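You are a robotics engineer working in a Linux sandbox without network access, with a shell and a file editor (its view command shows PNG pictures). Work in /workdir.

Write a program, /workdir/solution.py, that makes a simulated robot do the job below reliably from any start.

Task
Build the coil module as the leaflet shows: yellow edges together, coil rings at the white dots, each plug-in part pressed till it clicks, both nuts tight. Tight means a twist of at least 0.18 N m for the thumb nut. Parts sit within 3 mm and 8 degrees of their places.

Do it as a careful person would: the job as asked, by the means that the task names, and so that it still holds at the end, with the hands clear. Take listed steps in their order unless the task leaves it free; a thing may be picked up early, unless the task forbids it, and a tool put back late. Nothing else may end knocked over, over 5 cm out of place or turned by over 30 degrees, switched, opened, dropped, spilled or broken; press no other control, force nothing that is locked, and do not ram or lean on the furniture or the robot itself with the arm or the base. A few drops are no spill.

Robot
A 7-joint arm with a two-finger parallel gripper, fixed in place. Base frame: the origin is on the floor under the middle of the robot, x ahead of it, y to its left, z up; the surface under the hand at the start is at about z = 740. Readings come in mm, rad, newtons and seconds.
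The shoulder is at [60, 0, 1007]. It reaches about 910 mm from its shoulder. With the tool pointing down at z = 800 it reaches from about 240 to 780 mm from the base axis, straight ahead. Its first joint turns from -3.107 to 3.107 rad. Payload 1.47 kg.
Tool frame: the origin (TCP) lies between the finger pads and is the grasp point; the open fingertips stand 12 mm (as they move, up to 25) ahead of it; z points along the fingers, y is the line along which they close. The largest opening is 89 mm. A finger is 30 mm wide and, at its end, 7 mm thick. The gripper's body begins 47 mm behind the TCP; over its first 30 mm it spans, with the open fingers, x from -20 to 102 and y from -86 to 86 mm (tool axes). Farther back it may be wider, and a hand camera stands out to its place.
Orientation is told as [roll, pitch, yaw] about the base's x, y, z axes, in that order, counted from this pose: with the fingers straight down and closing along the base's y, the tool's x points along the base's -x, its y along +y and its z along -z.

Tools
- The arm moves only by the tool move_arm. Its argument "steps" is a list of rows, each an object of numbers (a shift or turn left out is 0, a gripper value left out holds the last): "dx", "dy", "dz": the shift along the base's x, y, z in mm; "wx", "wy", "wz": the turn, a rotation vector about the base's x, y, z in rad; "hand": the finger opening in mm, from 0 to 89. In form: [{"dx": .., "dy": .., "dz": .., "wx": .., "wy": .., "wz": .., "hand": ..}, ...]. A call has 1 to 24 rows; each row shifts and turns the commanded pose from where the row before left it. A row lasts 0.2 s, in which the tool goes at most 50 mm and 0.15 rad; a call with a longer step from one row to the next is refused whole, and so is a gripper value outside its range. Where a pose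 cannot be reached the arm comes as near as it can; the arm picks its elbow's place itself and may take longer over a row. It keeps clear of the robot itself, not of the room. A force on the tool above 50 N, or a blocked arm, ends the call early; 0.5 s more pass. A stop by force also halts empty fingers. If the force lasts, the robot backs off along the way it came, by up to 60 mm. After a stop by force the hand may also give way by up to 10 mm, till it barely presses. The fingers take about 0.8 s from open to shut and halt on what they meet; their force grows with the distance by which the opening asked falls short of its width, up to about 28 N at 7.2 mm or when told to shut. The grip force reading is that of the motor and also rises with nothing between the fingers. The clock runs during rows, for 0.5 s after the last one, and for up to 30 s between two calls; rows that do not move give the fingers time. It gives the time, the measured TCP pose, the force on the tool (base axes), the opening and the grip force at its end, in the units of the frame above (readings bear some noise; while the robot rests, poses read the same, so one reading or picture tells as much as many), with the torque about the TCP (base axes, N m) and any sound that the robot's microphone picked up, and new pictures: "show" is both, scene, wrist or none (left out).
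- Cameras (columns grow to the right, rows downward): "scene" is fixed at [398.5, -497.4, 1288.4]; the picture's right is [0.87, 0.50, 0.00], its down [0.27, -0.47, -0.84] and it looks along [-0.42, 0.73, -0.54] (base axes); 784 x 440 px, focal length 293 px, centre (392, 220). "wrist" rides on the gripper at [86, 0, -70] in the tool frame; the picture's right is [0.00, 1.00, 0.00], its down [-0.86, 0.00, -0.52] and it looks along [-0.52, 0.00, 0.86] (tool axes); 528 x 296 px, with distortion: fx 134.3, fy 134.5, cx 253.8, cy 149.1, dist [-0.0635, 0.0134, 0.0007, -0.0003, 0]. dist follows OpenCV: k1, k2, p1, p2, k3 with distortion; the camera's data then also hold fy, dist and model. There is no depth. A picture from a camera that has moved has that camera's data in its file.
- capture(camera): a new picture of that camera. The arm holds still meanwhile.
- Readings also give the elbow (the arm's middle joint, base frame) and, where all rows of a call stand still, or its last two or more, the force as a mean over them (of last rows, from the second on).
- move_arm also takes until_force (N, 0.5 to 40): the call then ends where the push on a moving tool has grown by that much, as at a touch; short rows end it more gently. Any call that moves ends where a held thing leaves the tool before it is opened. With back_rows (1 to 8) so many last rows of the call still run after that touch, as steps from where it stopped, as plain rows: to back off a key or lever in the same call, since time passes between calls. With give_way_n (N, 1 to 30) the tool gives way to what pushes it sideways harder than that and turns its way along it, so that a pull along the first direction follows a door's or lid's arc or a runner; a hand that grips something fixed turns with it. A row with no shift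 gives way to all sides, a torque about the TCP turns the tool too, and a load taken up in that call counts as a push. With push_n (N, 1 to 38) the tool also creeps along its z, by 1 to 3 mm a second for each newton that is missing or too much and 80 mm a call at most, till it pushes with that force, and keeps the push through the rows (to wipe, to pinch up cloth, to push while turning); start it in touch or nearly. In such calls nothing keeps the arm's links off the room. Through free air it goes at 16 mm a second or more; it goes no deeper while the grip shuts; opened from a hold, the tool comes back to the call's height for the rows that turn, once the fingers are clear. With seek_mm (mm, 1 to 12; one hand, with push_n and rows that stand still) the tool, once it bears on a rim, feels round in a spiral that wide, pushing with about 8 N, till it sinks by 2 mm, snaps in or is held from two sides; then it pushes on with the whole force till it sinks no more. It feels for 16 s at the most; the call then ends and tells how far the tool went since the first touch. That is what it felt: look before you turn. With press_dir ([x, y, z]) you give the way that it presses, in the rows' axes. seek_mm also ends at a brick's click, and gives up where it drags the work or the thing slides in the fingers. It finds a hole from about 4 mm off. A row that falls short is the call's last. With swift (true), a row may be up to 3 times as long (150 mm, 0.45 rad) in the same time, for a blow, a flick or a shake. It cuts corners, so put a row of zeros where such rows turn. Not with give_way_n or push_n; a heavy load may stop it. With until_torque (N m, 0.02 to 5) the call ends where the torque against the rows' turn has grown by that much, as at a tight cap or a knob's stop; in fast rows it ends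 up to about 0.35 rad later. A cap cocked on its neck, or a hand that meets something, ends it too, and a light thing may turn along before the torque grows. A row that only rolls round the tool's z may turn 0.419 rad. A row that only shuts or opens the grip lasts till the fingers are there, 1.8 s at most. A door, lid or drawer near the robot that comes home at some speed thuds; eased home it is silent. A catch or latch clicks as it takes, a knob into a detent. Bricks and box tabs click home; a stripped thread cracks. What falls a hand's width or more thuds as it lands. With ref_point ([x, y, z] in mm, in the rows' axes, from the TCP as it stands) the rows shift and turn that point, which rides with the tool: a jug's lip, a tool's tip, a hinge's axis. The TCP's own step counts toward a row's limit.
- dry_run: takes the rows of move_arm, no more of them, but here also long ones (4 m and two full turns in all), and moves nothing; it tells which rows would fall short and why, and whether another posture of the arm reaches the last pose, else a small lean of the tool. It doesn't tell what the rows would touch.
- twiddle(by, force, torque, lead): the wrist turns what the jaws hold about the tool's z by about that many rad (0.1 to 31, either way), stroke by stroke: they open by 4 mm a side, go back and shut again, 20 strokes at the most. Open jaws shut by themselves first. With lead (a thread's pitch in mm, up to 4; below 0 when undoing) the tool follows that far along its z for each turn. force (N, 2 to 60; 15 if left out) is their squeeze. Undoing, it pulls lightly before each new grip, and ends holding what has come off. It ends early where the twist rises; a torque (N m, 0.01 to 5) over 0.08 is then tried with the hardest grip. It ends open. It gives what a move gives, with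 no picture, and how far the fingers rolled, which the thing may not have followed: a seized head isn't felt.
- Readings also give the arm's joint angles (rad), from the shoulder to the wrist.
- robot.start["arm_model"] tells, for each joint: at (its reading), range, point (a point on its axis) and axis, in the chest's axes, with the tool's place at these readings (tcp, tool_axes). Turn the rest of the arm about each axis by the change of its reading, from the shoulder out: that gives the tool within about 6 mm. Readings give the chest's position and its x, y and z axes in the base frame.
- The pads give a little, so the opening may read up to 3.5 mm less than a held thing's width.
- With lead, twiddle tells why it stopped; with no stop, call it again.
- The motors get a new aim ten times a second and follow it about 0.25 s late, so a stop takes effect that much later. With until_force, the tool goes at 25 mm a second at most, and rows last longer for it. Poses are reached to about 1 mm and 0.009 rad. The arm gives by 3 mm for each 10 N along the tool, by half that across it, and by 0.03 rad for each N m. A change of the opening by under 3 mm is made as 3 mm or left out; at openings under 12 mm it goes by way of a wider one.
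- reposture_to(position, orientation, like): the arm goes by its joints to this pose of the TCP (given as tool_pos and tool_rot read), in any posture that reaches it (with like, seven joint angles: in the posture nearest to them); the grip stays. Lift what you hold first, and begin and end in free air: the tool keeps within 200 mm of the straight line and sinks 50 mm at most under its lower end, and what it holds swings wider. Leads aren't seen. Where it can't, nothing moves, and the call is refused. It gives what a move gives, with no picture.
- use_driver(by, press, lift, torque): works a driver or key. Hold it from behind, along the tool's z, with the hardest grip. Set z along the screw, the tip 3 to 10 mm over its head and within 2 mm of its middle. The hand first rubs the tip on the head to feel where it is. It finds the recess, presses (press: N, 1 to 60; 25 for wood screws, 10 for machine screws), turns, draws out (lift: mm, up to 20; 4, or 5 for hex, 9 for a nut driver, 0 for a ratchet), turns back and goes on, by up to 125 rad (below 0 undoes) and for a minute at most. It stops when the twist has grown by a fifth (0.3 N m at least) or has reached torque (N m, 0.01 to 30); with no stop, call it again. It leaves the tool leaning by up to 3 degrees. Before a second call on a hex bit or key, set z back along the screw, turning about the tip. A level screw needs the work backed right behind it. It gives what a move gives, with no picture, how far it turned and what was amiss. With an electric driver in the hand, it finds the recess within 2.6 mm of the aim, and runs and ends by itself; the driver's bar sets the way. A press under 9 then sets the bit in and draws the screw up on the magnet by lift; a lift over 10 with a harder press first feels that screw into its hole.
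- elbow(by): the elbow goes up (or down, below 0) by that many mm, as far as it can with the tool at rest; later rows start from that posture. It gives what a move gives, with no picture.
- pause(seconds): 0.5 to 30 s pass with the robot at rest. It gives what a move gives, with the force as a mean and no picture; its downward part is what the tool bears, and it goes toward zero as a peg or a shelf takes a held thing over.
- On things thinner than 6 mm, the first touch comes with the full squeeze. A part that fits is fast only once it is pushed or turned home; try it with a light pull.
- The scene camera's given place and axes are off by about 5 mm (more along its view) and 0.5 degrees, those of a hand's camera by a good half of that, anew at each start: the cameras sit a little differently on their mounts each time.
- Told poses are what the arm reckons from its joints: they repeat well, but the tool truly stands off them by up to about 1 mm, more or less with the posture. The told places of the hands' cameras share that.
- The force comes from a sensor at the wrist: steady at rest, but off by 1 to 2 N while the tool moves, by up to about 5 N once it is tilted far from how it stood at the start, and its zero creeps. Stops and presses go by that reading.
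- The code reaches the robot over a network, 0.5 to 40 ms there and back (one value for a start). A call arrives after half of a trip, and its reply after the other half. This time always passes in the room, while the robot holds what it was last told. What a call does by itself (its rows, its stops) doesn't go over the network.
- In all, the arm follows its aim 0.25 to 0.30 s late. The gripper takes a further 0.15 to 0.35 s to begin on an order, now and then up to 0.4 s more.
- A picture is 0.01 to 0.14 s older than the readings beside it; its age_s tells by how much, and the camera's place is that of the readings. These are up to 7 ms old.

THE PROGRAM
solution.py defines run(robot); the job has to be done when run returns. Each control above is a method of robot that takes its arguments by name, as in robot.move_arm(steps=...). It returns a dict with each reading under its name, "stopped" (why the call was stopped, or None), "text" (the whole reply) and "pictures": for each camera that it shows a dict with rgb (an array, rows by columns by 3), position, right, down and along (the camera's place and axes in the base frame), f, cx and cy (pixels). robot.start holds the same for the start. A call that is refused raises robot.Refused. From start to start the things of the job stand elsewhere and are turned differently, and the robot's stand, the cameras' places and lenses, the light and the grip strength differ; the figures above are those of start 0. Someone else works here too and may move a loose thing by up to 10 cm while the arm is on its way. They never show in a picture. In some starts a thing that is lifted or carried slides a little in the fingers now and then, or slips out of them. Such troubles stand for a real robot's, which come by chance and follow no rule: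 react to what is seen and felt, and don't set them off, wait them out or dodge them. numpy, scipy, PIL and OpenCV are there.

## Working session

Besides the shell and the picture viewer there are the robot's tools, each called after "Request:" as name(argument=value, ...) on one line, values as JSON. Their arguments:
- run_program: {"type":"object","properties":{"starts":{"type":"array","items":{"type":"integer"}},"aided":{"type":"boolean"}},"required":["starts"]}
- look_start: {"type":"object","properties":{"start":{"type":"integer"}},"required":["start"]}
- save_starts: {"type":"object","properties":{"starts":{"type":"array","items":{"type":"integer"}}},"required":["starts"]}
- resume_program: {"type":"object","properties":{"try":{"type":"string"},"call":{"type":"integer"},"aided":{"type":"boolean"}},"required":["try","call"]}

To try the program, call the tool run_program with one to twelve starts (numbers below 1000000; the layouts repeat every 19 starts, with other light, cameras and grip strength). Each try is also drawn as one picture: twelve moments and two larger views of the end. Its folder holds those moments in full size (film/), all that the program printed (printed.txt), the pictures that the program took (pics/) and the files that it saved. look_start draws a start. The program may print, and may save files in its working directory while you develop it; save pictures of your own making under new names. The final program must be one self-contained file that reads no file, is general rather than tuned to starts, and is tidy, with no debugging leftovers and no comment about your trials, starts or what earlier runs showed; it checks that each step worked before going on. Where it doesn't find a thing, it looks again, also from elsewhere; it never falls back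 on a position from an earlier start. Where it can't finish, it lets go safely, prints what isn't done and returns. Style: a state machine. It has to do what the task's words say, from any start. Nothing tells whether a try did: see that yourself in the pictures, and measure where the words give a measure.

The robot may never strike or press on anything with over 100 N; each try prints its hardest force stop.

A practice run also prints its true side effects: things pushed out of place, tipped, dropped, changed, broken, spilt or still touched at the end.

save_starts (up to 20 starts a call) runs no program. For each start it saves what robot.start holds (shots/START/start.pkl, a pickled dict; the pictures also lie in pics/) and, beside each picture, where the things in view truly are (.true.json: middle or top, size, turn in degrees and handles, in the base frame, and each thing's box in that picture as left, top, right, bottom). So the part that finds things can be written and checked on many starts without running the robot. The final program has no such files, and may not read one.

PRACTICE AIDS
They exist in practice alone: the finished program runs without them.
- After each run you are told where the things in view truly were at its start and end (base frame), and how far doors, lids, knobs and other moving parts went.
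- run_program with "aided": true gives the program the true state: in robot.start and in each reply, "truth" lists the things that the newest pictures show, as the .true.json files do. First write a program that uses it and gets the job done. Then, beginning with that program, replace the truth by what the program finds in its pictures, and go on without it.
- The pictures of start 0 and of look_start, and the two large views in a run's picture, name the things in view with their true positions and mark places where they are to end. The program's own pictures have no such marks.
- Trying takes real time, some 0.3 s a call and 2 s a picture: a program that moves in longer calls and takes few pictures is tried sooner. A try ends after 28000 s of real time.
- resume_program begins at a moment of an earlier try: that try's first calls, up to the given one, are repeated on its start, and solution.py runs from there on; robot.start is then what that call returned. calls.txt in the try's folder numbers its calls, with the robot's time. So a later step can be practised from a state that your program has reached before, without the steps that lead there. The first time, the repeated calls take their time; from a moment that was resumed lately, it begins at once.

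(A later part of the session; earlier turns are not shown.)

View /workdir/v/a.png

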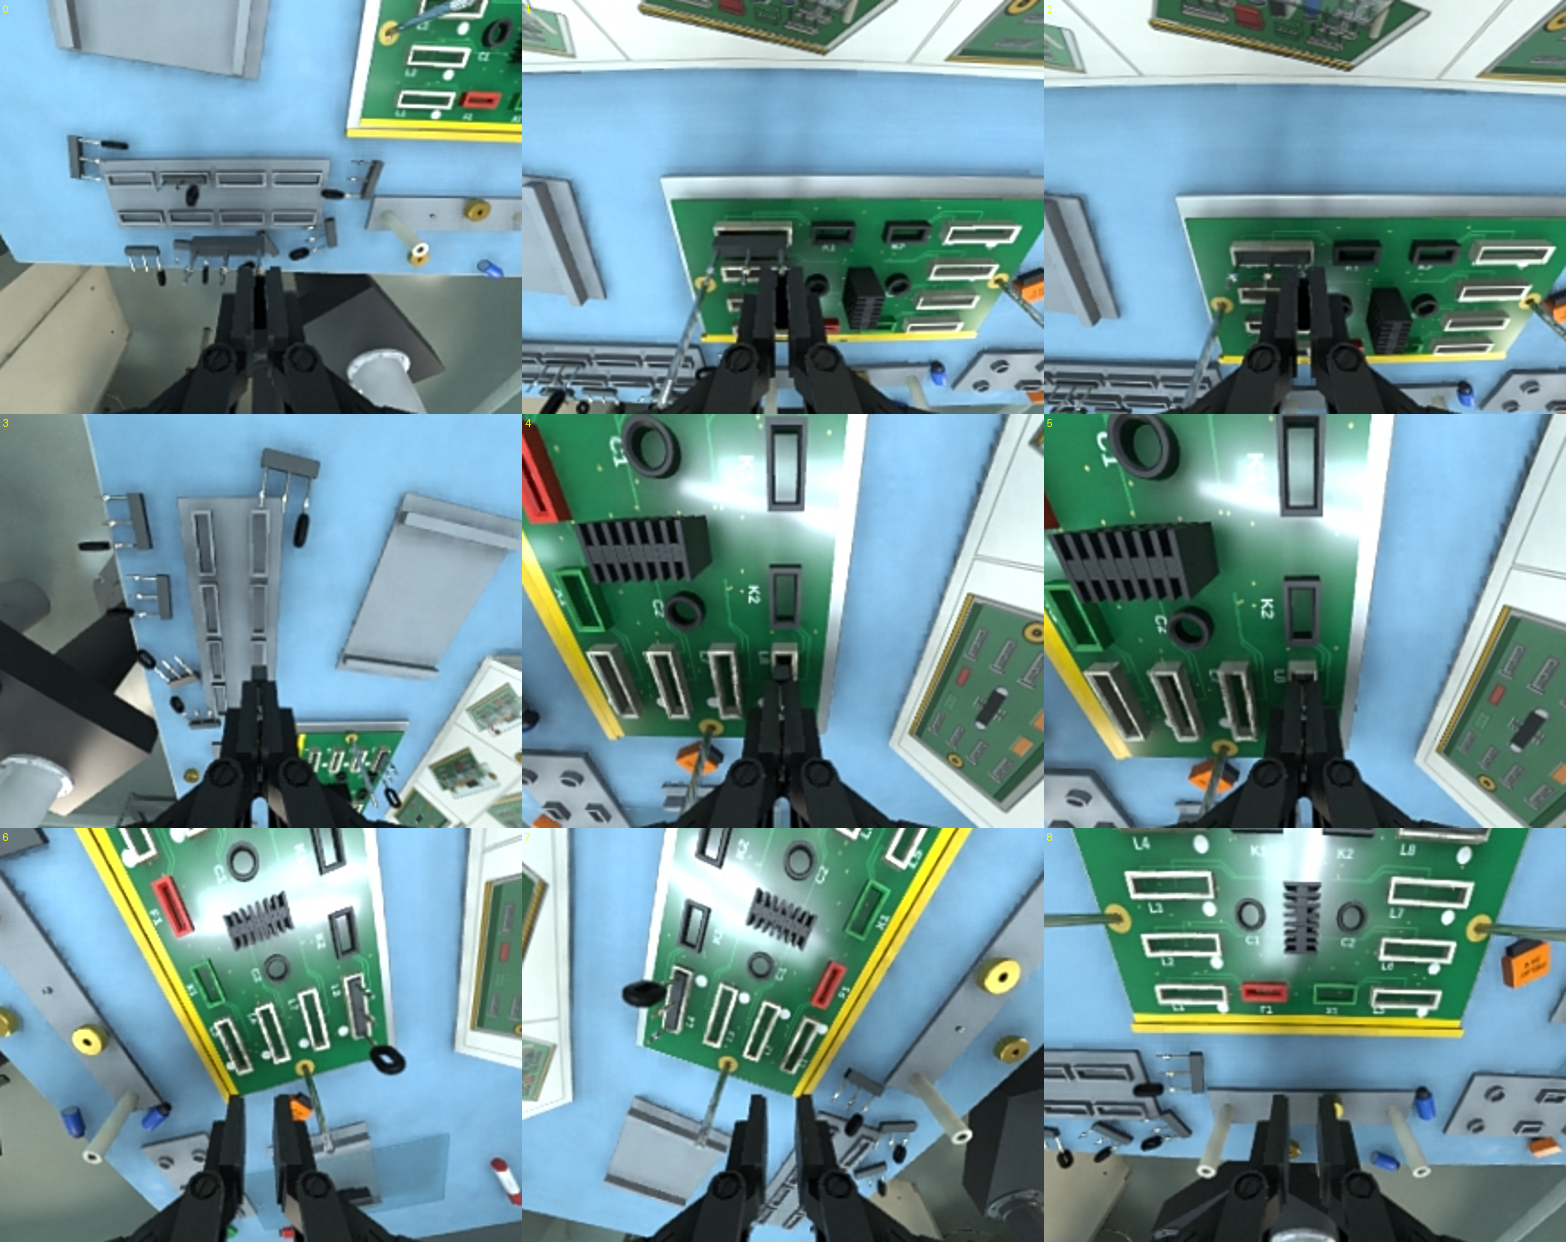

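```bash
cd /workdir && wc -l src/* dev/*.py && cat src/a_geometry.py src/b_kinematics.py src/c_shapes.py
```

```text
   92 src/a_geometry.py
   86 src/b_kinematics.py
   83 src/c_shapes.py
   85 src/d_view.py
   26 src/e_hand.py
   74 src/f_models.py
   15 dev/back.py
   46 dev/base.py
    7 dev/build.py
   46 dev/bundle.py
   31 dev/cam.py
   16 dev/exp1.py
   26 dev/exp2.py
   23 dev/exp3.py
   16 dev/exp_orbit.py
   75 dev/exparm.py
  106 dev/explib.py
   36 dev/fit_big.py
   31 dev/fit_ch.py
   54 dev/fit_rest.py
   33 dev/fit_small.py
    8 dev/logs.py
   51 dev/mosaic.py
   19 dev/record.py
   10 dev/st11.py
   78 dev/survey1.py
 1173 total
import itertools
import math

import cv2
import numpy as np
from scipy import ndimage
from scipy.spatial import ConvexHull
from scipy.spatial.transform import Rotation

TABLE_Z = 740.0
X, Y, Z = np.eye(3)


class Trouble(Exception):
    """A step did not work out; the state machine looks again and retries."""


# ---------------------------------------------------------------- poses (4 x 4, mm)

def unit(v):
    v = np.asarray(v, float)
    return v / (np.linalg.norm(v, axis=-1, keepdims=True) + 1e-12)


def wrap(angle):
    return (angle + math.pi) % (2 * math.pi) - math.pi


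def turn(vector):
    """Rotation matrix of a rotation vector."""
    return cv2.Rodrigues(np.array(vector, float))[0]


def rotvec(matrix):
    return Rotation.from_matrix(matrix[:3, :3]).as_rotvec()


def pose(position=(0, 0, 0), rotation=None):
    result = np.eye(4)
    result[:3, 3] = position
    if rotation is not None:
        result[:3, :3] = rotation
    return result


def flat_pose(x, y, z, yaw=0.0):
    return pose((x, y, z), turn(Z * yaw))


def inverse(frame):
    return pose(-frame[:3, :3].T @ frame[:3, 3], frame[:3, :3].T)


def apply(frame, points):
    return np.asarray(points, float) @ frame[:3, :3].T + frame[:3, 3]


def shifted(frame, offset):
    result = frame.copy()
    result[:3, 3] += offset
    return result


def nudged(frame, step):
    """The frame shifted by step[:3] and turned by step[3:] about its origin (outer axes)."""
    return pose(frame[:3, 3] + step[:3], turn(step[3:]) @ frame[:3, :3])


def difference(goal, frame):
    """The step with which nudged() takes frame to goal."""
    return np.r_[goal[:3, 3] - frame[:3, 3], rotvec(goal[:3, :3] @ frame[:3, :3].T)]


def gap_between(first, second):
    """Distance and angle between two frames."""
    step = difference(first, second)
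    return np.linalg.norm(step[:3]), np.linalg.norm(step[3:])


def heading(vector):
    return math.atan2(vector[1], vector[0])


def direction(angle):
    return np.array([math.cos(angle), math.sin(angle), 0.0])


def hand_down(camera_side, lean=0.0):
    """Tool axes with the fingers down; a positive lean raises the camera's side."""
    return turn(Z * camera_side) @ turn(-Y * lean) @ np.diag([1.0, -1.0, -1.0])


# ---------------------------------------------------------------- the arm's kinematics

class Kinematics:
    """Forward kinematics, and the inverse for postures with the elbow straight up."""

    AXES = (Z, Y, Z, Y, Z, Y, Z)

    def __init__(self, start):
        model = start["arm_model"]
        self.limits = np.array(model["range"])
        chest = np.array(start["chest position"])
        frame, points = np.eye(4), []
        for point, axis, reading in zip(model["point"], model["axis"], model["at"]):
            point = chest + point
            points.append(apply(frame, point))
            back = turn(-unit(axis) * reading)
            frame = frame @ pose(point - back @ point, back)
        self.shoulder = points[1]
        self.upper = points[3] - points[1]
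        self.fore = points[5] - points[3]
        self.hand = apply(frame, chest + model["tcp"]) - points[5]
        self.tool_axes = np.round(frame[:3, :3] @ np.array(model["tool_axes"]).T)

    def links(self, joints):
        """Frames of the upper arm, forearm, wrist and tool."""
        frame, result = pose(self.shoulder), []
        offsets = {3: self.upper, 4: self.fore, 6: self.hand}
        for index, (axis, angle) in enumerate(zip(self.AXES, joints)):
            if index in offsets:
                result.append(frame)
                frame = frame @ pose(offsets[index])
            frame = frame @ pose(rotation=turn(axis * angle))
        return result + [frame @ pose(rotation=self.tool_axes)]

    def forward(self, joints):
        return self.links(joints)[-1]

    def _for_last_joint(self, tool, last):
        axes = tool[:3, :3] @ self.tool_axes.T
        cos, sin = np.cos(last)[:, None], np.sin(last)[:, None]
        wrist_x = cos * axes[:, 0] - sin * axes[:, 1]
        wrist_y = sin * axes[:, 0] + cos * axes[:, 1]
        wrist = tool[:3, 3] - self.hand[0] * wrist_x - self.hand[2] * axes[:, 2] - self.shoulder
        upper, fore = np.linalg.norm(self.upper), np.linalg.norm(self.fore)
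        span = np.linalg.norm(wrist, axis=1)
        bend = np.arccos(np.clip((span ** 2 - upper ** 2 - fore ** 2) / (2 * upper * fore), -1, 1))
        slope = np.arctan2(np.hypot(wrist[:, 0], wrist[:, 1]), wrist[:, 2])
        slope -= np.arctan2(fore * np.sin(bend), upper + fore * np.cos(bend))
        first = np.arctan2(wrist[:, 1], wrist[:, 0])
        second = slope - math.atan2(self.upper[0], self.upper[2])
        pitch = slope + bend - math.atan2(self.fore[0], self.fore[2])
        fore_z = np.c_[np.cos(first) * np.sin(pitch), np.sin(first) * np.sin(pitch), np.cos(pitch)]
        fore_y = np.c_[-np.sin(first), np.cos(first), 0 * first]
        fore_x = np.c_[np.cos(first) * np.cos(pitch), np.sin(first) * np.cos(pitch), -np.sin(pitch)]
        fifth = np.arctan2(-(fore_x * wrist_y).sum(1), (fore_y * wrist_y).sum(1))
        sixth = np.arctan2(-(fore_z * wrist_x).sum(1), fore_z @ axes[:, 2])
        joints = np.c_[first, second, 0 * first, pitch - second, fifth, sixth, last]
        return joints, (fore_z * wrist_y).sum(1), upper + fore - span

    def postures(self, tool, spare=4.0):
        """All joint sets that reach the tool pose with `spare` mm of stretch left."""
        last = np.linspace(-2.85, 2.85, 96)
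        misfit = self._for_last_joint(tool, last)[1]
        index = np.nonzero(misfit[:-1] * misfit[1:] <= 0)[0]
        share = misfit[index] / (misfit[index] - misfit[index + 1] + 1e-12)
        joints, _, slack = self._for_last_joint(tool, last[index] + share * (last[1] - last[0]))
        inside = (joints > self.limits[:, 0] + 0.15) & (joints < self.limits[:, 1] - 0.15)
        return joints[inside.all(1) & (slack > spare) & (np.abs(joints[:, 4]) < 2.0)]

    @staticmethod
    def awkwardness(joints):
        """0 for an easy posture; grows near a straight wrist, a stretched arm or a joint's end."""
        return (4.0 * max(0.0, 0.5 - abs(joints[5])) + 0.5 * (joints[5] < 0)
                + 3.0 * max(0.0, 0.85 - joints[3]) + 3.0 * max(0.0, joints[3] - 2.6)
                + 1.5 * max(0.0, abs(joints[6]) - 2.3) + 1.0 * max(0.0, abs(joints[4]) - 1.2))

    def solve(self, tool, near=None, spare=4.0):
        """The easiest posture for a tool pose (or the one nearest to `near`), or None."""
        options = self.postures(tool, spare)
        if not len(options):
            return None
        if near is None:
            return min(options, key=self.awkwardness)
        return min(options, key=lambda joints: np.abs(joints - near).max())


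# ---------------------------------------------------------------- shapes made of convex pieces

def box(size, bottom=0.0, at=(0, 0)):
    corners = np.array(list(itertools.product((-0.5, 0.5), (-0.5, 0.5), (0, 1))))
    return corners * size + (at[0], at[1], bottom)


def drum(diameter, height, bottom=0.0, at=(0, 0), sides=16, top=None):
    angles = np.arange(sides) * 2 * math.pi / sides
    rim = np.c_[np.cos(angles), np.sin(angles), 0 * angles] * 0.5 / math.cos(math.pi / sides / 1.7)
    return np.r_[rim * diameter, rim * (top or diameter) + Z * height] + (at[0], at[1], bottom)


def oval_ring(thickness, width, height, bottom, x):
    """Hull of an oval wire ring that stands in the y-z plane."""
    points = []
    for swell in np.radians([-90, -55, -20, 20, 55, 90]):
        radius = (width - thickness + thickness * math.cos(swell)) / 2
        for angle in np.radians(np.arange(0, 181, 30)):
            reach = (height - width) / 2 + radius * math.sin(angle)
            points += [(x + thickness / 2 * math.sin(swell), radius * math.cos(angle),
                        bottom + height / 2 + side * reach) for side in (-1, 1)]
    return np.array(points)


class Shape:
    """Convex pieces, each a set of corners with the name of its paint."""

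    def __init__(self, *pieces):
        self.pieces = [corners for corners, _ in pieces]
        self.paints = [paint for _, paint in pieces]
        self.corners = np.concatenate(self.pieces)
        planes, edges, sides, facets, owners, first = [], [], [], [], [], 0
        for index, corners in enumerate(self.pieces):
            hull = ConvexHull(corners)
            planes.append(np.unique(hull.equations.round(5), axis=0))
            for face, triangle in enumerate(hull.simplices):
                facets.append(np.r_[triangle + first, hull.equations[face, :3], index])
                for opposite, other in enumerate(hull.neighbors[face]):
                    normals = hull.equations[[face, other], :3]
                    if face < other and normals[0] @ normals[1] < 0.9995:
                        edges.append(np.delete(triangle, opposite) + first)
                        sides.append(normals)
                        owners.append(index)
            first += len(corners)
        self.edges, self.sides, self.owners = np.array(edges), np.array(sides), np.array(owners)
        self.creased = (self.sides[:, 0] * self.sides[:, 1]).sum(1) < 0.5
        self.facets = np.array(facets)
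        self.planes = np.concatenate(planes)
        self.first_planes = np.cumsum([0] + [len(group) for group in planes[:-1]])
        self.middle = (self.corners.min(0) + self.corners.max(0)) / 2
        self.radius = np.linalg.norm(self.corners - self.middle, axis=1).max()

    def hides(self, points, eye, skin=0.12):
        """Which of the points some piece hides from the eye (all in the shape's frame)."""
        outside = points @ self.planes[:, :3].T + self.planes[:, 3] + skin
        rate = (eye - points) @ self.planes[:, :3].T
        crossing = -outside / np.where(np.abs(rate) < 1e-9, 1e-9, rate)
        enter = np.maximum.reduceat(np.where(rate <= -1e-9, crossing, 0.0), self.first_planes, axis=1)
        leave = np.minimum.reduceat(np.where(rate > -1e-9, crossing, 1.0), self.first_planes, axis=1)
        return (np.maximum(enter, 0.0) < np.minimum(leave, 1.0)).any(1)

    def outline(self, eye, spacing):
        """Evenly spread points on the edges that the eye sees: edge numbers and shares along them."""
        start, end = self.corners[self.edges.T]
        sight = unit(eye - start)
        facing = (self.sides * sight[:, None]).sum(2)
        drawn = (facing[:, 0] * facing[:, 1] < 0) | (self.creased & (facing.min(1) > 0.15))
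        lengths = np.linalg.norm(np.cross(end - start, sight), axis=1) * drawn
        total = np.cumsum(lengths)
        stations = np.arange(spacing / 2, total[-1], spacing)
        edge = np.searchsorted(total, stations)
        share = 1 - (total[edge] - stations) / lengths[edge]
        seen = ~self.hides(self.on_edges(edge, share), eye)
        return edge[seen], share[seen]

    def on_edges(self, edge, share):
        start, end = self.corners[self.edges[edge].T]
        return start + (end - start) * share[:, None]

    def along(self, edge):
        start, end = self.corners[self.edges[edge].T]
        return unit(end - start)
```

```bash
cd /workdir && cat src/d_view.py src/e_hand.py src/f_models.py
```

```text
# ---------------------------------------------------------------- pictures

class View:
    """A picture with its camera."""

    def __init__(self, picture, mount=None):
        self.image = np.asarray(picture["rgb"], np.float32)
        axes = np.array([picture["right"], picture["down"], picture["along"]]).T
        self.told = pose(picture["position"], Rotation.from_matrix(axes).as_matrix())
        self.frame = self.told if mount is None else self.told @ mount
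        self.focal = np.array([picture["f"], picture.get("fy", picture["f"])])
        self.centre = np.array([picture["cx"], picture["cy"]])
        self.bend = np.array(picture.get("dist", np.zeros(5)), float)
        self.clear = np.zeros(self.image.shape[:2], np.float32)
        self.clear[2:-2, 2:-2] = 1

    @property
    def eye(self):
        return self.frame[:3, 3]

    def _bent(self, xy):
        k1, k2, p1, p2, k3 = self.bend
        x, y = xy[..., 0], xy[..., 1]
        r2 = x * x + y * y
        gain = 1 + r2 * (k1 + r2 * (k2 + r2 * k3))
        return np.stack([x * gain + 2 * p1 * x * y + p2 * (r2 + 2 * x * x),
                         y * gain + p1 * (r2 + 2 * y * y) + 2 * p2 * x * y], -1)

    def project(self, points):
        local = (points - self.eye) @ self.frame[:3, :3]
        xy = np.clip(local[..., :2] / np.maximum(local[..., 2:], 1e-3), -4, 4)
        return self._bent(xy) * self.focal + self.centre

    def rays(self, pixels):
        bent = xy = (np.asarray(pixels, float) - self.centre) / self.focal
        for _ in range(12):
            xy = xy + 0.8 * (bent - self._bent(xy))
        return unit(np.concatenate([xy, np.ones_like(xy[..., :1])], -1)) @ self.frame[:3, :3].T

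    def on_level(self, pixels, height):
        rays = self.rays(pixels)
        return self.eye + rays * (height - self.eye[2]) / np.minimum(rays[..., 2:], -1e-3)


def sample(image, pixels, method=cv2.INTER_LINEAR):
    """The image's values at any array of pixel positions; zero outside."""
    flat = pixels.reshape(-1, 2).astype(np.float32)
    padded = np.zeros((len(flat) // 1024 + 1, 1024, 2), np.float32)
    padded.reshape(-1, 2)[:len(flat)] = flat
    values = cv2.remap(image, padded, None, method)
    return values.reshape((-1,) + image.shape[2:])[:len(flat)].reshape(pixels.shape[:-1] + image.shape[2:])


class Edges:
    """A shape's outline matched to the nearest edges of one picture."""

    def __init__(self, shape, frame, view, reach):
        eye = apply(inverse(frame), view.eye)
        pixel_mm = np.linalg.norm(eye - shape.middle) / view.focal[0]
        edge, share = shape.outline(eye, pixel_mm * max(1.5, shape.radius / 40))
        points = apply(frame, shape.on_edges(edge, share))
        pixels = view.project(points)
        seen = sample(view.clear, pixels) > 0.99
        self.edge, self.share, self.points, pixels = edge[seen], share[seen], points[seen], pixels[seen]
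        slopes = np.stack([view.project(self.points + 0.1 * axis) - pixels for axis in (X, Y, Z)], -1) * 10
        tangents = unit(np.einsum("nij,nj->ni", slopes, shape.along(self.edge) @ frame[:3, :3].T))
        normals = tangents[:, ::-1] * (1, -1)
        self.pixels, self.normals = pixels, normals
        self.slopes = np.einsum("ni,nij->nj", normals, slopes)
        steps = np.arange(-math.ceil(2 * reach + 3), math.ceil(2 * reach + 3) + 1) / 2
        line = pixels[:, None] + steps[:, None] * normals[:, None]
        profile = sum(sample(view.image, line + side * tangents[:, None], cv2.INTER_CUBIC)
                      for side in (-0.8, 0, 0.8)) / 3
        rise = np.linalg.norm(profile[:, 2:] - profile[:, :-2], axis=2)
        before, here, after = rise[:, :-2], rise[:, 1:-1], rise[:, 2:]
        merit = ((here >= before) & (here > after)) * here / (here + 25) * np.exp(-(steps[2:-2] / reach) ** 2)
        pick = np.arange(len(merit)), merit.argmax(1)
        curve = np.minimum(before[pick] - 2 * here[pick] + after[pick], -1e-6)
        self.misses = steps[2:-2][pick[1]] + np.clip(0.25 * (before[pick] - after[pick]) / curve, -0.5, 0.5)
        self.contrast = (merit[pick] > 0) * here[pick] ** 2 / (here[pick] ** 2 + 12 ** 2)
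        self.weights = self.contrast / (1 + (self.misses / (0.3 * reach)) ** 2)

    def rows(self, origin):
        """How the misses shrink as the shape is nudged about the origin."""
        return np.c_[self.slopes, np.cross(self.points - origin, self.slopes)]
# ---------------------------------------------------------------- the hand's room

def fingertip(gap):
    """How far the fingertips stand ahead of the TCP."""
    return math.sqrt(55.0 ** 2 - (gap / 2 - 9) ** 2) - 29.5


def hand_boxes(gap, narrowest=None):
    """Lower and upper corners (tool frame) of boxes round the hand while it closes from `gap`."""
    half, inner = gap / 2, (gap if narrowest is None else narrowest) / 2
    near, far = sorted((fingertip(gap), fingertip(2 * inner)))
    finger = [((-15, inner, near - 14), (15, half + 6.5, far)),
              ((-15, inner, near - 36), (15, half + 12.5, far - 14)),
              ((-16, inner, near - 47), (16, half + 19, far - 36)),
              ((-16, inner, near - 55), (16, half + 26, far - 47)),
              ((-17, inner, near - 62), (17, half + 33, far - 55)),
              ((-17, 0, -95), (17, 54.5 + 0.72 * half, far - 62))]
    finger += [((low[0], -high[1], low[2]), (high[0], -low[1], high[2])) for low, high in finger]
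    body = [((-21, -48, -77), (27, 48, -47)), ((-38, -53, -150), (38, 53, -77)),
            ((70, -18, -108), (112, 18, -65)), ((30, -14, -150), (100, 14, -92))]
    return np.array(finger + body, float).transpose(1, 0, 2)


def box_corners(low, high):
    picks = np.array(list(itertools.product((0, 1), repeat=3)))
    return low[:, None] + picks * (high - low)[:, None]
# ---------------------------------------------------------------- the things of the job (mm)

FILM = 0.05                      # thickness of a printed mark or of the outline of an opening
STUD_X, STUD_TOP = 124.0, 113.0
BOARD_THICKNESS = 2.0
SOCKET_HEIGHT = 8.0
BOARD_LEVEL = 16.0               # the board's underside on the chassis
COIL_PLACES = [(x, y) for x in (-80, 80) for y in (-51, -17, 17, 51)]
SOCKETS = {"coil": COIL_PLACES, "capacitor": [(-33, 1), (33, 1)], "relay": [(-26, 51), (26, 51)],
           "terminal": [(26, -50)], "fuse": [(-26, -50)]}
FUSE_SLOT = (70, 24, 10)         # on the tray
RACK_POCKETS = [(x, y) for x in (-93, -31, 31, 93) for y in (-24, 24)]
RING_X = 19.0


def pocket(outer, inner, height, bottom, at, paint):
    """A rim with its opening; round if the sizes are numbers."""
    if np.ndim(outer) == 0:
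        return [(drum(outer, height, bottom, at), paint), (drum(inner, FILM, bottom + height, at), None)]
    return [(box((*outer, height), bottom, at), paint), (box((*inner, FILM), bottom + height, at), None)]


def board_shape():
    top = BOARD_THICKNESS
    pieces = [(box((270, 150, top)), "green"), (box((270, 6.7, FILM), top, (0, -71.65)), "yellow"),
              (box((19, 38, 32), top), "black")]
    rims = {"coil": ((52.3, 13.8), (46.3, 8.2), "white"), "capacitor": (18.4, 12.8, "black"),
            "relay": ((29.2, 13.4), (23.4, 8.0), "black"), "terminal": ((32.4, 14.4), (26.8, 9.0), "green"),
            "fuse": ((32.8, 10.0), (25.0, 2.6), "red")}
    for kind, (outer, inner, paint) in rims.items():
        for at in SOCKETS[kind]:
            pieces += pocket(outer, inner, SOCKET_HEIGHT, top, at, paint)
    pieces += [(drum(8.4, FILM, top, (x + 19.5, y - 12.1), 12), "white") for x, y in COIL_PLACES]
    pieces += [(drum(17, FILM, top, (x, 0)), "yellow") for x in (-STUD_X, STUD_X)]
    return Shape(*pieces)


def chassis_shape():
    pieces = [(box((288, 165, 10), 0, (0, 3.5)), "grey"), (box((289.6, 7.7, 16.2), 0, (0, -83.1)), "yellow")]
    pieces += [(box((223, 5.5, 6), 10, (0, y)), "grey") for y in (-66, 0, 66)]
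    for x in (-STUD_X, STUD_X):
        pieces += [(drum(5.8, STUD_TOP - 10, 10, (x, 0), 8), None), (drum(14.4, 6, 10, (x, 0), 12), "grey")]
    return Shape(*pieces)


def tray_shape():
    pieces = [(box((197.5, 88, 10)), "grey")]
    for y in (-24, 24):
        pieces += pocket(19.5, 14, 7.2, 10, (-70, y), "grey") + pocket((30, 15.8), (24.5, 10.5), 7.2, 10, (0, y), "grey")
    pieces += pocket((31.5, 9.6), (26, 3.6), 7.2, 10, FUSE_SLOT[:2], "grey")
    return Shape(*pieces, *pocket((34, 16.8), (28.5, 11.4), 7.2, 10, (70, -24), "grey"))


def rack_shape():
    pockets = [pocket((54.3, 16.7), (48.7, 11.5), 7.2, 10, at, "grey") for at in RACK_POCKETS]
    return Shape((box((257, 88, 10)), "grey"), *itertools.chain(*pockets))


SHAPES = {
    "chassis": chassis_shape(), "board": board_shape(), "tray": tray_shape(), "rack": rack_shape(),
    "holder": Shape((box((217, 47, 10)), "grey"), *[(drum(5, 10, 10, (x, 0), 8), None) for x in (-28, 28)]),
    "cover": Shape((box((274, 130, 3)), "pane"), (box((58, 13.4, 23), 3), "black")),
    "coil": Shape((box((45.8, 7.8, 11.4)), "dark"),
                  *[(drum(1.4, 29.4, 11.4, (x, 0), 6), None) for x in (-RING_X, 0, RING_X)],
                  (oval_ring(6.7, 18, 29, 38, RING_X), "black")),
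    "capacitor": Shape((drum(18, 30, 9), "blue"), (drum(12, 9), "dark")),
    "relay": Shape((box((28.9, 12.5, 26), 8), "orange"), (box((22.4, 7.2, 8)), "dark")),
    "terminal": Shape((box((31, 14, 17), 9), "green"), (box((26.4, 8.2, 9)), "green"),
                      *[(box((4, FILM, 5), 13.3, (x, -7.03)), "dark") for x in (-10.6, -3.5, 3.5, 10.6)]),
    "fuse": Shape((box((29, 6.9, 17.4), 8), "red"), (box((29, 8.5, 3.6), 25.4), "red"),
                  *[(box((8.1, 1, 8), 0, (x, 0)), None) for x in (-8, 8)]),
    "sleeve": Shape((drum(14.6, 76), "white"), (drum(7.3, FILM, 76), None)),
    "nut": Shape((drum(26, 10, 6), "yellow"), (drum(14, 6), "yellow"), (drum(6.6, FILM, 16), None)),
}
```

```bash
cd /workdir && cat dev/base.py dev/exparm.py dev/st11.py dev/exp3.py dev/record.py dev/build.py
```

```text
import sys,os,json,glob,pickle,time
os.chdir('/workdir');sys.path[:0]=['/workdir','/workdir/dev']
def source(upto='z'):
    return '\n\n'.join(open(f).read() for f in sorted(glob.glob('src/*.py')) if os.path.basename(f)[0]<=upto)
PIXEL_CENTRE=0.0
exec(compile(source(os.environ.get('UPTO','z')),'SRC','exec'),globals())
from mosaic import survey,pictures,zoom
from mont import mont
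from logs import load
TRUTH=json.load(open('dev/truth.json'))
def truth(n,name): return [t for t in TRUTH[str(n%19)] if t['name']==name]
np.set_printoptions(precision=2,suppress=True,linewidth=170)
def crop(view,c,half,n=300,things=(),col=(255,255,0)):
    c=np.array(c,float);d=unit(c-view.eye);ex=unit(view.frame[:3,0]-d*(d@view.frame[:3,0]));ey=np.cross(d,ex)
    g=(np.arange(n)+.5)/n*2*half-half
    im=sample(view.image,view.project(c+g[None,:,None]*ex+g[:,None,None]*ey),cv2.INTER_CUBIC)
    im=np.ascontiguousarray(np.clip(im,0,255).astype(np.uint8))
    for shape,frame in things:
        e,s=shape.outline(apply(inverse(frame),view.eye),half/n*(8 if n<500 else 12))
        P=apply(frame,shape.on_edges(e,s))-view.eye
        P=P*(np.linalg.norm(c-view.eye)/(P@d))[:,None]
        for u,v in zip((P@ex+half)/2/half*n,(P@ey+half)/2/half*n):
            if 0<=u<n and 0<=v<n: im[int(v),int(u)]=col
    return im
def rough_mask(view):
    u,v=np.meshgrid(np.arange(528),np.arange(296))
    view.clear[(v>250)|((v>172)&(np.abs(u-254)>42)&(np.abs(u-254)<75+(v-172)*1.2))]=0
    return view
def top(view,frame,z,w,h,res,grid=10,at=(0,0)):
    xs=np.arange(-w/2,w/2,res)+res/2+at[0];ys=-(np.arange(-h/2,h/2,res)+res/2)+at[1]
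    P=np.stack(np.broadcast_arrays(xs[None],ys[:,None],z),-1)
    im=np.ascontiguousarray(np.clip(sample(view.image,view.project(apply(frame,P)),cv2.INTER_CUBIC),0,255).astype(np.uint8))
    if grid:
        for x in range(-500,500,grid):
            for y in range(-500,500,grid):
                u,v=int((x-at[0]+w/2)/res),int((h/2-y+at[1])/res)
                if 0<=u<im.shape[1] and 0<=v<im.shape[0]: cv2.circle(im,(u,v),2 if x%50==0 and y%50==0 else 0,(255,0,0),-1)
    return im
exec(open('dev/exparm.py').read())
def tool_of(r): return pose(r['tool_pos'],Rotation.from_euler('xyz',r['tool_rot']).as_matrix()@np.diag([-1.,1,-1]))
def xview(p,mount):
    class R: 
        start={}
        def capture(s,**k): return {'pictures':{'wrist':p}}
    a=XArm(R(),mount);a.reading=p['reading'];return a.snap()
M11=pickle.load(open('dev/mount11b.pkl','rb'))
# ======== experiment arm
np.set_printoptions(precision=2,suppress=True,linewidth=170)
class XArm:
    def __init__(s,robot,mount=None):
        s.robot=robot;s.kin=Kinematics(robot.start) if 'arm_model' in robot.start else None;s.reading=robot.start;s.mount=np.eye(4) if mount is None else mount
    @property
    def tool(s):
        return pose(s.reading['tool_pos'],Rotation.from_euler('xyz',s.reading['tool_rot']).as_matrix()@np.diag([-1.,1,-1]))
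    @property
    def joints(s): return np.array(s.reading['joint angles'])
    @property
    def gap(s): return s.reading['finger_gap']
    def call(s,name,say=False,**k):
        s.reading=getattr(s.robot,name)(**k)
        if say: s.say(say)
        return s.reading
    def say(s,tag=''):
        r=s.reading;extra=[l for l in r['text'].split('\n') if not l.startswith(('time','tool_','contact_f','moment','finger_','joint','elbow','chest'))]
        print(tag,'t%.0f'%r['time'],np.array(r['tool_pos']),'F',np.array(r['contact_force']),'M',np.array(r['moment']),'gap',r['finger_gap'],r['finger_force'],'|',' '.join(extra)[:260])
    def follow(s,poses,hand=None,rest=0,step=48,say=False,**k):
        rows=[];a=s.tool
        for b in poses:
            d=difference(b,a);n=max(1,math.ceil(max(np.linalg.norm(d[:3])/step,np.linalg.norm(d[3:])/.145)))
            rows+=[dict(zip(('dx','dy','dz','wx','wy','wz'),(d/n).tolist())) for _ in range(n)];a=b
        if hand is not None: rows[0]['hand']=hand
        rows+=[{} for _ in range(rest)]
        for i in range(0,len(rows),24):
            s.call('move_arm',steps=rows[i:i+24],**k)
            if s.reading['stopped']:
                if 'until_force' not in k or say: s.say(say or 'STOP')
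                return False
        if say: s.say(say)
        return True
    def go(s,goal,**k): return s.follow([goal],**k)
    def up(s,d,**k): return s.go(shifted(s.tool,Z*d),**k)
    def exact(s,goal,n=3):
        for i in range(n):
            s.go(goal,rest=1);d,a=gap_between(goal,s.tool)
            if d<.25 and a<.002: break
        print('exact',i,difference(goal,s.tool)*[1,1,1,57,57,57])
    def grip(s,g,say=False): s.call('move_arm',steps=[{'hand':g}],say=say)
    def travel(s,goal,**k):
        q1=s.kin.solve(goal);q0=s.joints
        if q1 is None: print('unreachable',goal[:3,3]);raise SystemExit
        n=2
        while True:
            ps=[s.kin.forward(q0+(q1-q0)*t) for t in np.linspace(0,1,n+1)]
            zs=np.linspace(s.tool[2,3],goal[2,3],n+1)
            for p,z in zip(ps,zs): p[2,3]=max(p[2,3],z)
            ds=np.array([gap_between(a,b) for a,b in zip(ps,ps[1:])])
            if ds[:,0].max()<46 and ds[:,1].max()<.14: break
            n+=1
        r=s.follow(ps[1:-1]+[goal],**k)
        if abs(s.joints[2])>.35 and abs(s.joints[1])>.1 or np.abs(s.joints-q1).max()>.5:
            j=s.joints;t=s.reading['time'];s.call('elbow',by=200);print('elbow',j,'->',s.joints,'want',q1,'dt %.1f'%(s.reading['time']-t))
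        return r
    def snap(s):
        v=View(s.robot.capture(camera='wrist')['pictures']['wrist'],s.mount);v.tool=s.tool
        m=np.ones(v.clear.shape,np.uint8)
        for c in box_corners(*hand_boxes(s.gap))[:12]:
            cv2.fillConvexPoly(m,cv2.convexHull(np.round(v.project(apply(s.tool,c[:]))).astype(np.int32)),0) if c[:,2].min()>-90 else None
        m[245:]=0;v.clear*=cv2.erode(m,np.ones((3,3)))
        return v
    def look(s,c,zt,az,lean=0,off=0,hand=None):
        R=hand_down(az,lean);p=np.array(c,float)+direction(az)*off-R@np.array([86,0,-70.]);p[2]=zt
        s.travel(pose(p,R),rest=2,hand=hand);return s.snap()
def polish(shape,f,views,reaches=(5,4,3,2,1.5,1.5,1.2),damp=(.1,.1,.1,300,300,30)):
    for reach in reaches:
        E=[Edges(shape,f,v,reach) for v in views];m=apply(f,shape.middle)
        J=np.concatenate([e.rows(m) for e in E]);w=np.concatenate([e.weights for e in E]);r=np.concatenate([e.misses for e in E])
        x=np.linalg.solve(J.T@(J*w[:,None])+np.diag(damp),J.T@(w*r))*1.2
        f=nudged(f@pose(shape.middle),x)@pose(-shape.middle)
    return f,w.mean()
FLAT=(.1,.1,1e9,1e12,1e12,30)
def show(f): return '%s yaw %.2f z-axis %s'%(f[:3,3],np.degrees(heading(f[:3,0])),np.round(f[:2,2]*57.3,1))
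ST={'arm_model': {'at': [0.95243, -0.24696, -0.33929, 2.0183, -0.0836, 1.35752, -2.50053], 'range': [[-3.05433, 3.05433], [-2.02458, 2.05949], [-3.05433, 3.05433], [-0.05236, 3.15905], [-3.05433, 3.05433], [-1.65806, 3.10669], [-3.05433, 3.05433]], 'point': [[60.0, 0.0, 0.0], [60.0, 0.0, 0.0], [18.5, -58.4, 284.1], [60.5, -29.4, 296.2], [345.9, 175.2, 299.2], [345.9, 175.2, 299.2], [406.9, 220.6, 202.2]], 'axis': [[0.0, 0.0, 1.0], [-0.8148, 0.5797, 0.0], [-0.1417, -0.1992, 0.9697], [-0.5813, 0.8096, 0.0814], [0.7837, 0.5839, -0.2118], [-0.5975, 0.8019, -0.0002], [0.0001, -0.0002, -1.0]], 'slides': [False, False, False, False, False, False, False], 'tcp': [406.9, 220.6, 52.4], 'tool_axes': [[-1.0, 0.0006, -0.0001], [0.0006, 1.0, -0.0001], [0.0001, -0.0002, -1.0]]}, 'chest position': [0.2, -0.1, 1007.1]}

MOUNT=nudged(np.eye(4),np.array([-0.4,-2.59,2.67,-0.09/57,0.4/57,0.1/57]))
def arm11(robot):
    a=XArm(Recorder(robot),MOUNT);a.kin=Kinematics(ST);return a
BOARD=flat_pose(414.1,403.4,759,np.radians(-42.71))
def best_of(shape,frames,views,**k): return max((polish(shape,f,views,**k) for f in frames),key=lambda o:o[1])
def in_hand(a,kind,G):
    v=a.snap();h,s=best_of(SHAPES[kind],[shifted(a.tool@inverse(G),-Z*d) for d in (0,3,6)],[v],reaches=(3,3,2,2,1.5,1.2),damp=(.1,.1,.1,3000,3000,3000))
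    H=inverse(h)@a.tool;print('in hand',difference(h,a.tool@inverse(G))*[1,1,1,57,57,57],'%.2f'%s);return H,v
def run(robot):
    a=arm11(robot);C=SHAPES['coil']
    V=[a.look((115,500,0),860,1.45+d,0,0) for d in (1.2,-1.2,0)]
    cs=[polish(C,flat_pose(x,y,750,np.radians(-43)),V,damp=(.1,.1,1e5,1e6,1e6,300)) for x,y in((92,521),(138,479))]
    for f,s in cs: print(show(f),s)
    for (f,s),G,op,place in ((cs[1],pose((RING_X,0,44+25),hand_down(np.pi/2)),18,(-80,51)),(cs[0],pose((-8,0,12.5+25),hand_down(np.pi)),14,(80,51))):
        T=f@G
        a.travel(shifted(T,Z*100),hand=op);a.go(shifted(T,Z*60));a.go(T,until_force=4,step=10,say='down')
        a.grip(0,say='shut');a.up(20,step=10,say='lift');a.up(110,rest=2)
        H,v=in_hand(a,'coil',G)
        goal=BOARD@pose((*place,2))
        a.travel(shifted(goal@G,Z*110));a.go(shifted(goal@G,Z*13),rest=2)
        H,v=in_hand(a,'coil',G)
        b,s=polish(SHAPES['board'],BOARD,[v],damp=FLAT);print('board',show(b),s)
        a.exact(shifted(goal@G,Z*11))
        a.go(shifted(goal@G,-Z*3),until_force=4,step=1.5,say='touch');print(show(inverse(BOARD)@a.tool@inverse(G)))
        for n in (8,14,20,28):
            a.call('move_arm',steps=[{}]*4,push_n=n,say='push %d'%n);print(show(inverse(BOARD)@a.tool@inverse(G)))
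        a.snap();a.up(6,say='relax')
        a.grip(op,say='open');a.up(130)
    V=[a.look(BOARD[:3,3],880,.85+d,0,0) for d in (1.2,-1.2,0)]
    for place in((-80,51),(80,51)):
        f,s=polish(C,BOARD@pose((*place,2)),V);print(show(inverse(BOARD)@f),s)


# ======== development only
import pickle as _pickle, time as _time, traceback as _tb
class Recorder:
    def __init__(s, robot, fn='log.pkl'):
        s._r = robot; s.start = robot.start; s.Refused = robot.Refused; s._f = open(fn, 'wb'); s.n = 0
        _pickle.dump(('start', {}, dict(robot.start)), s._f)
    def __getattr__(s, name):
        f = getattr(s._r, name)
        def call(**k):
            s.n += 1
            try:
                r = f(**k)
            except s.Refused as e:
                _pickle.dump((name, k, ('refused', str(e))), s._f); s._f.flush(); raise
            _pickle.dump((name, k, dict(r)), s._f); s._f.flush()
            return r
        return call
import sys,glob,os
os.chdir('/workdir')
upto=sys.argv[1];extra=sys.argv[2:]
s='\n\n'.join(open(f).read() for f in sorted(glob.glob('src/*.py')) if os.path.basename(f)[0]<=upto)
for f in extra: s+='\n'+open('dev/'+f).read()
open('solution.py','w').write(s)
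compile(s,'solution.py','exec')
```

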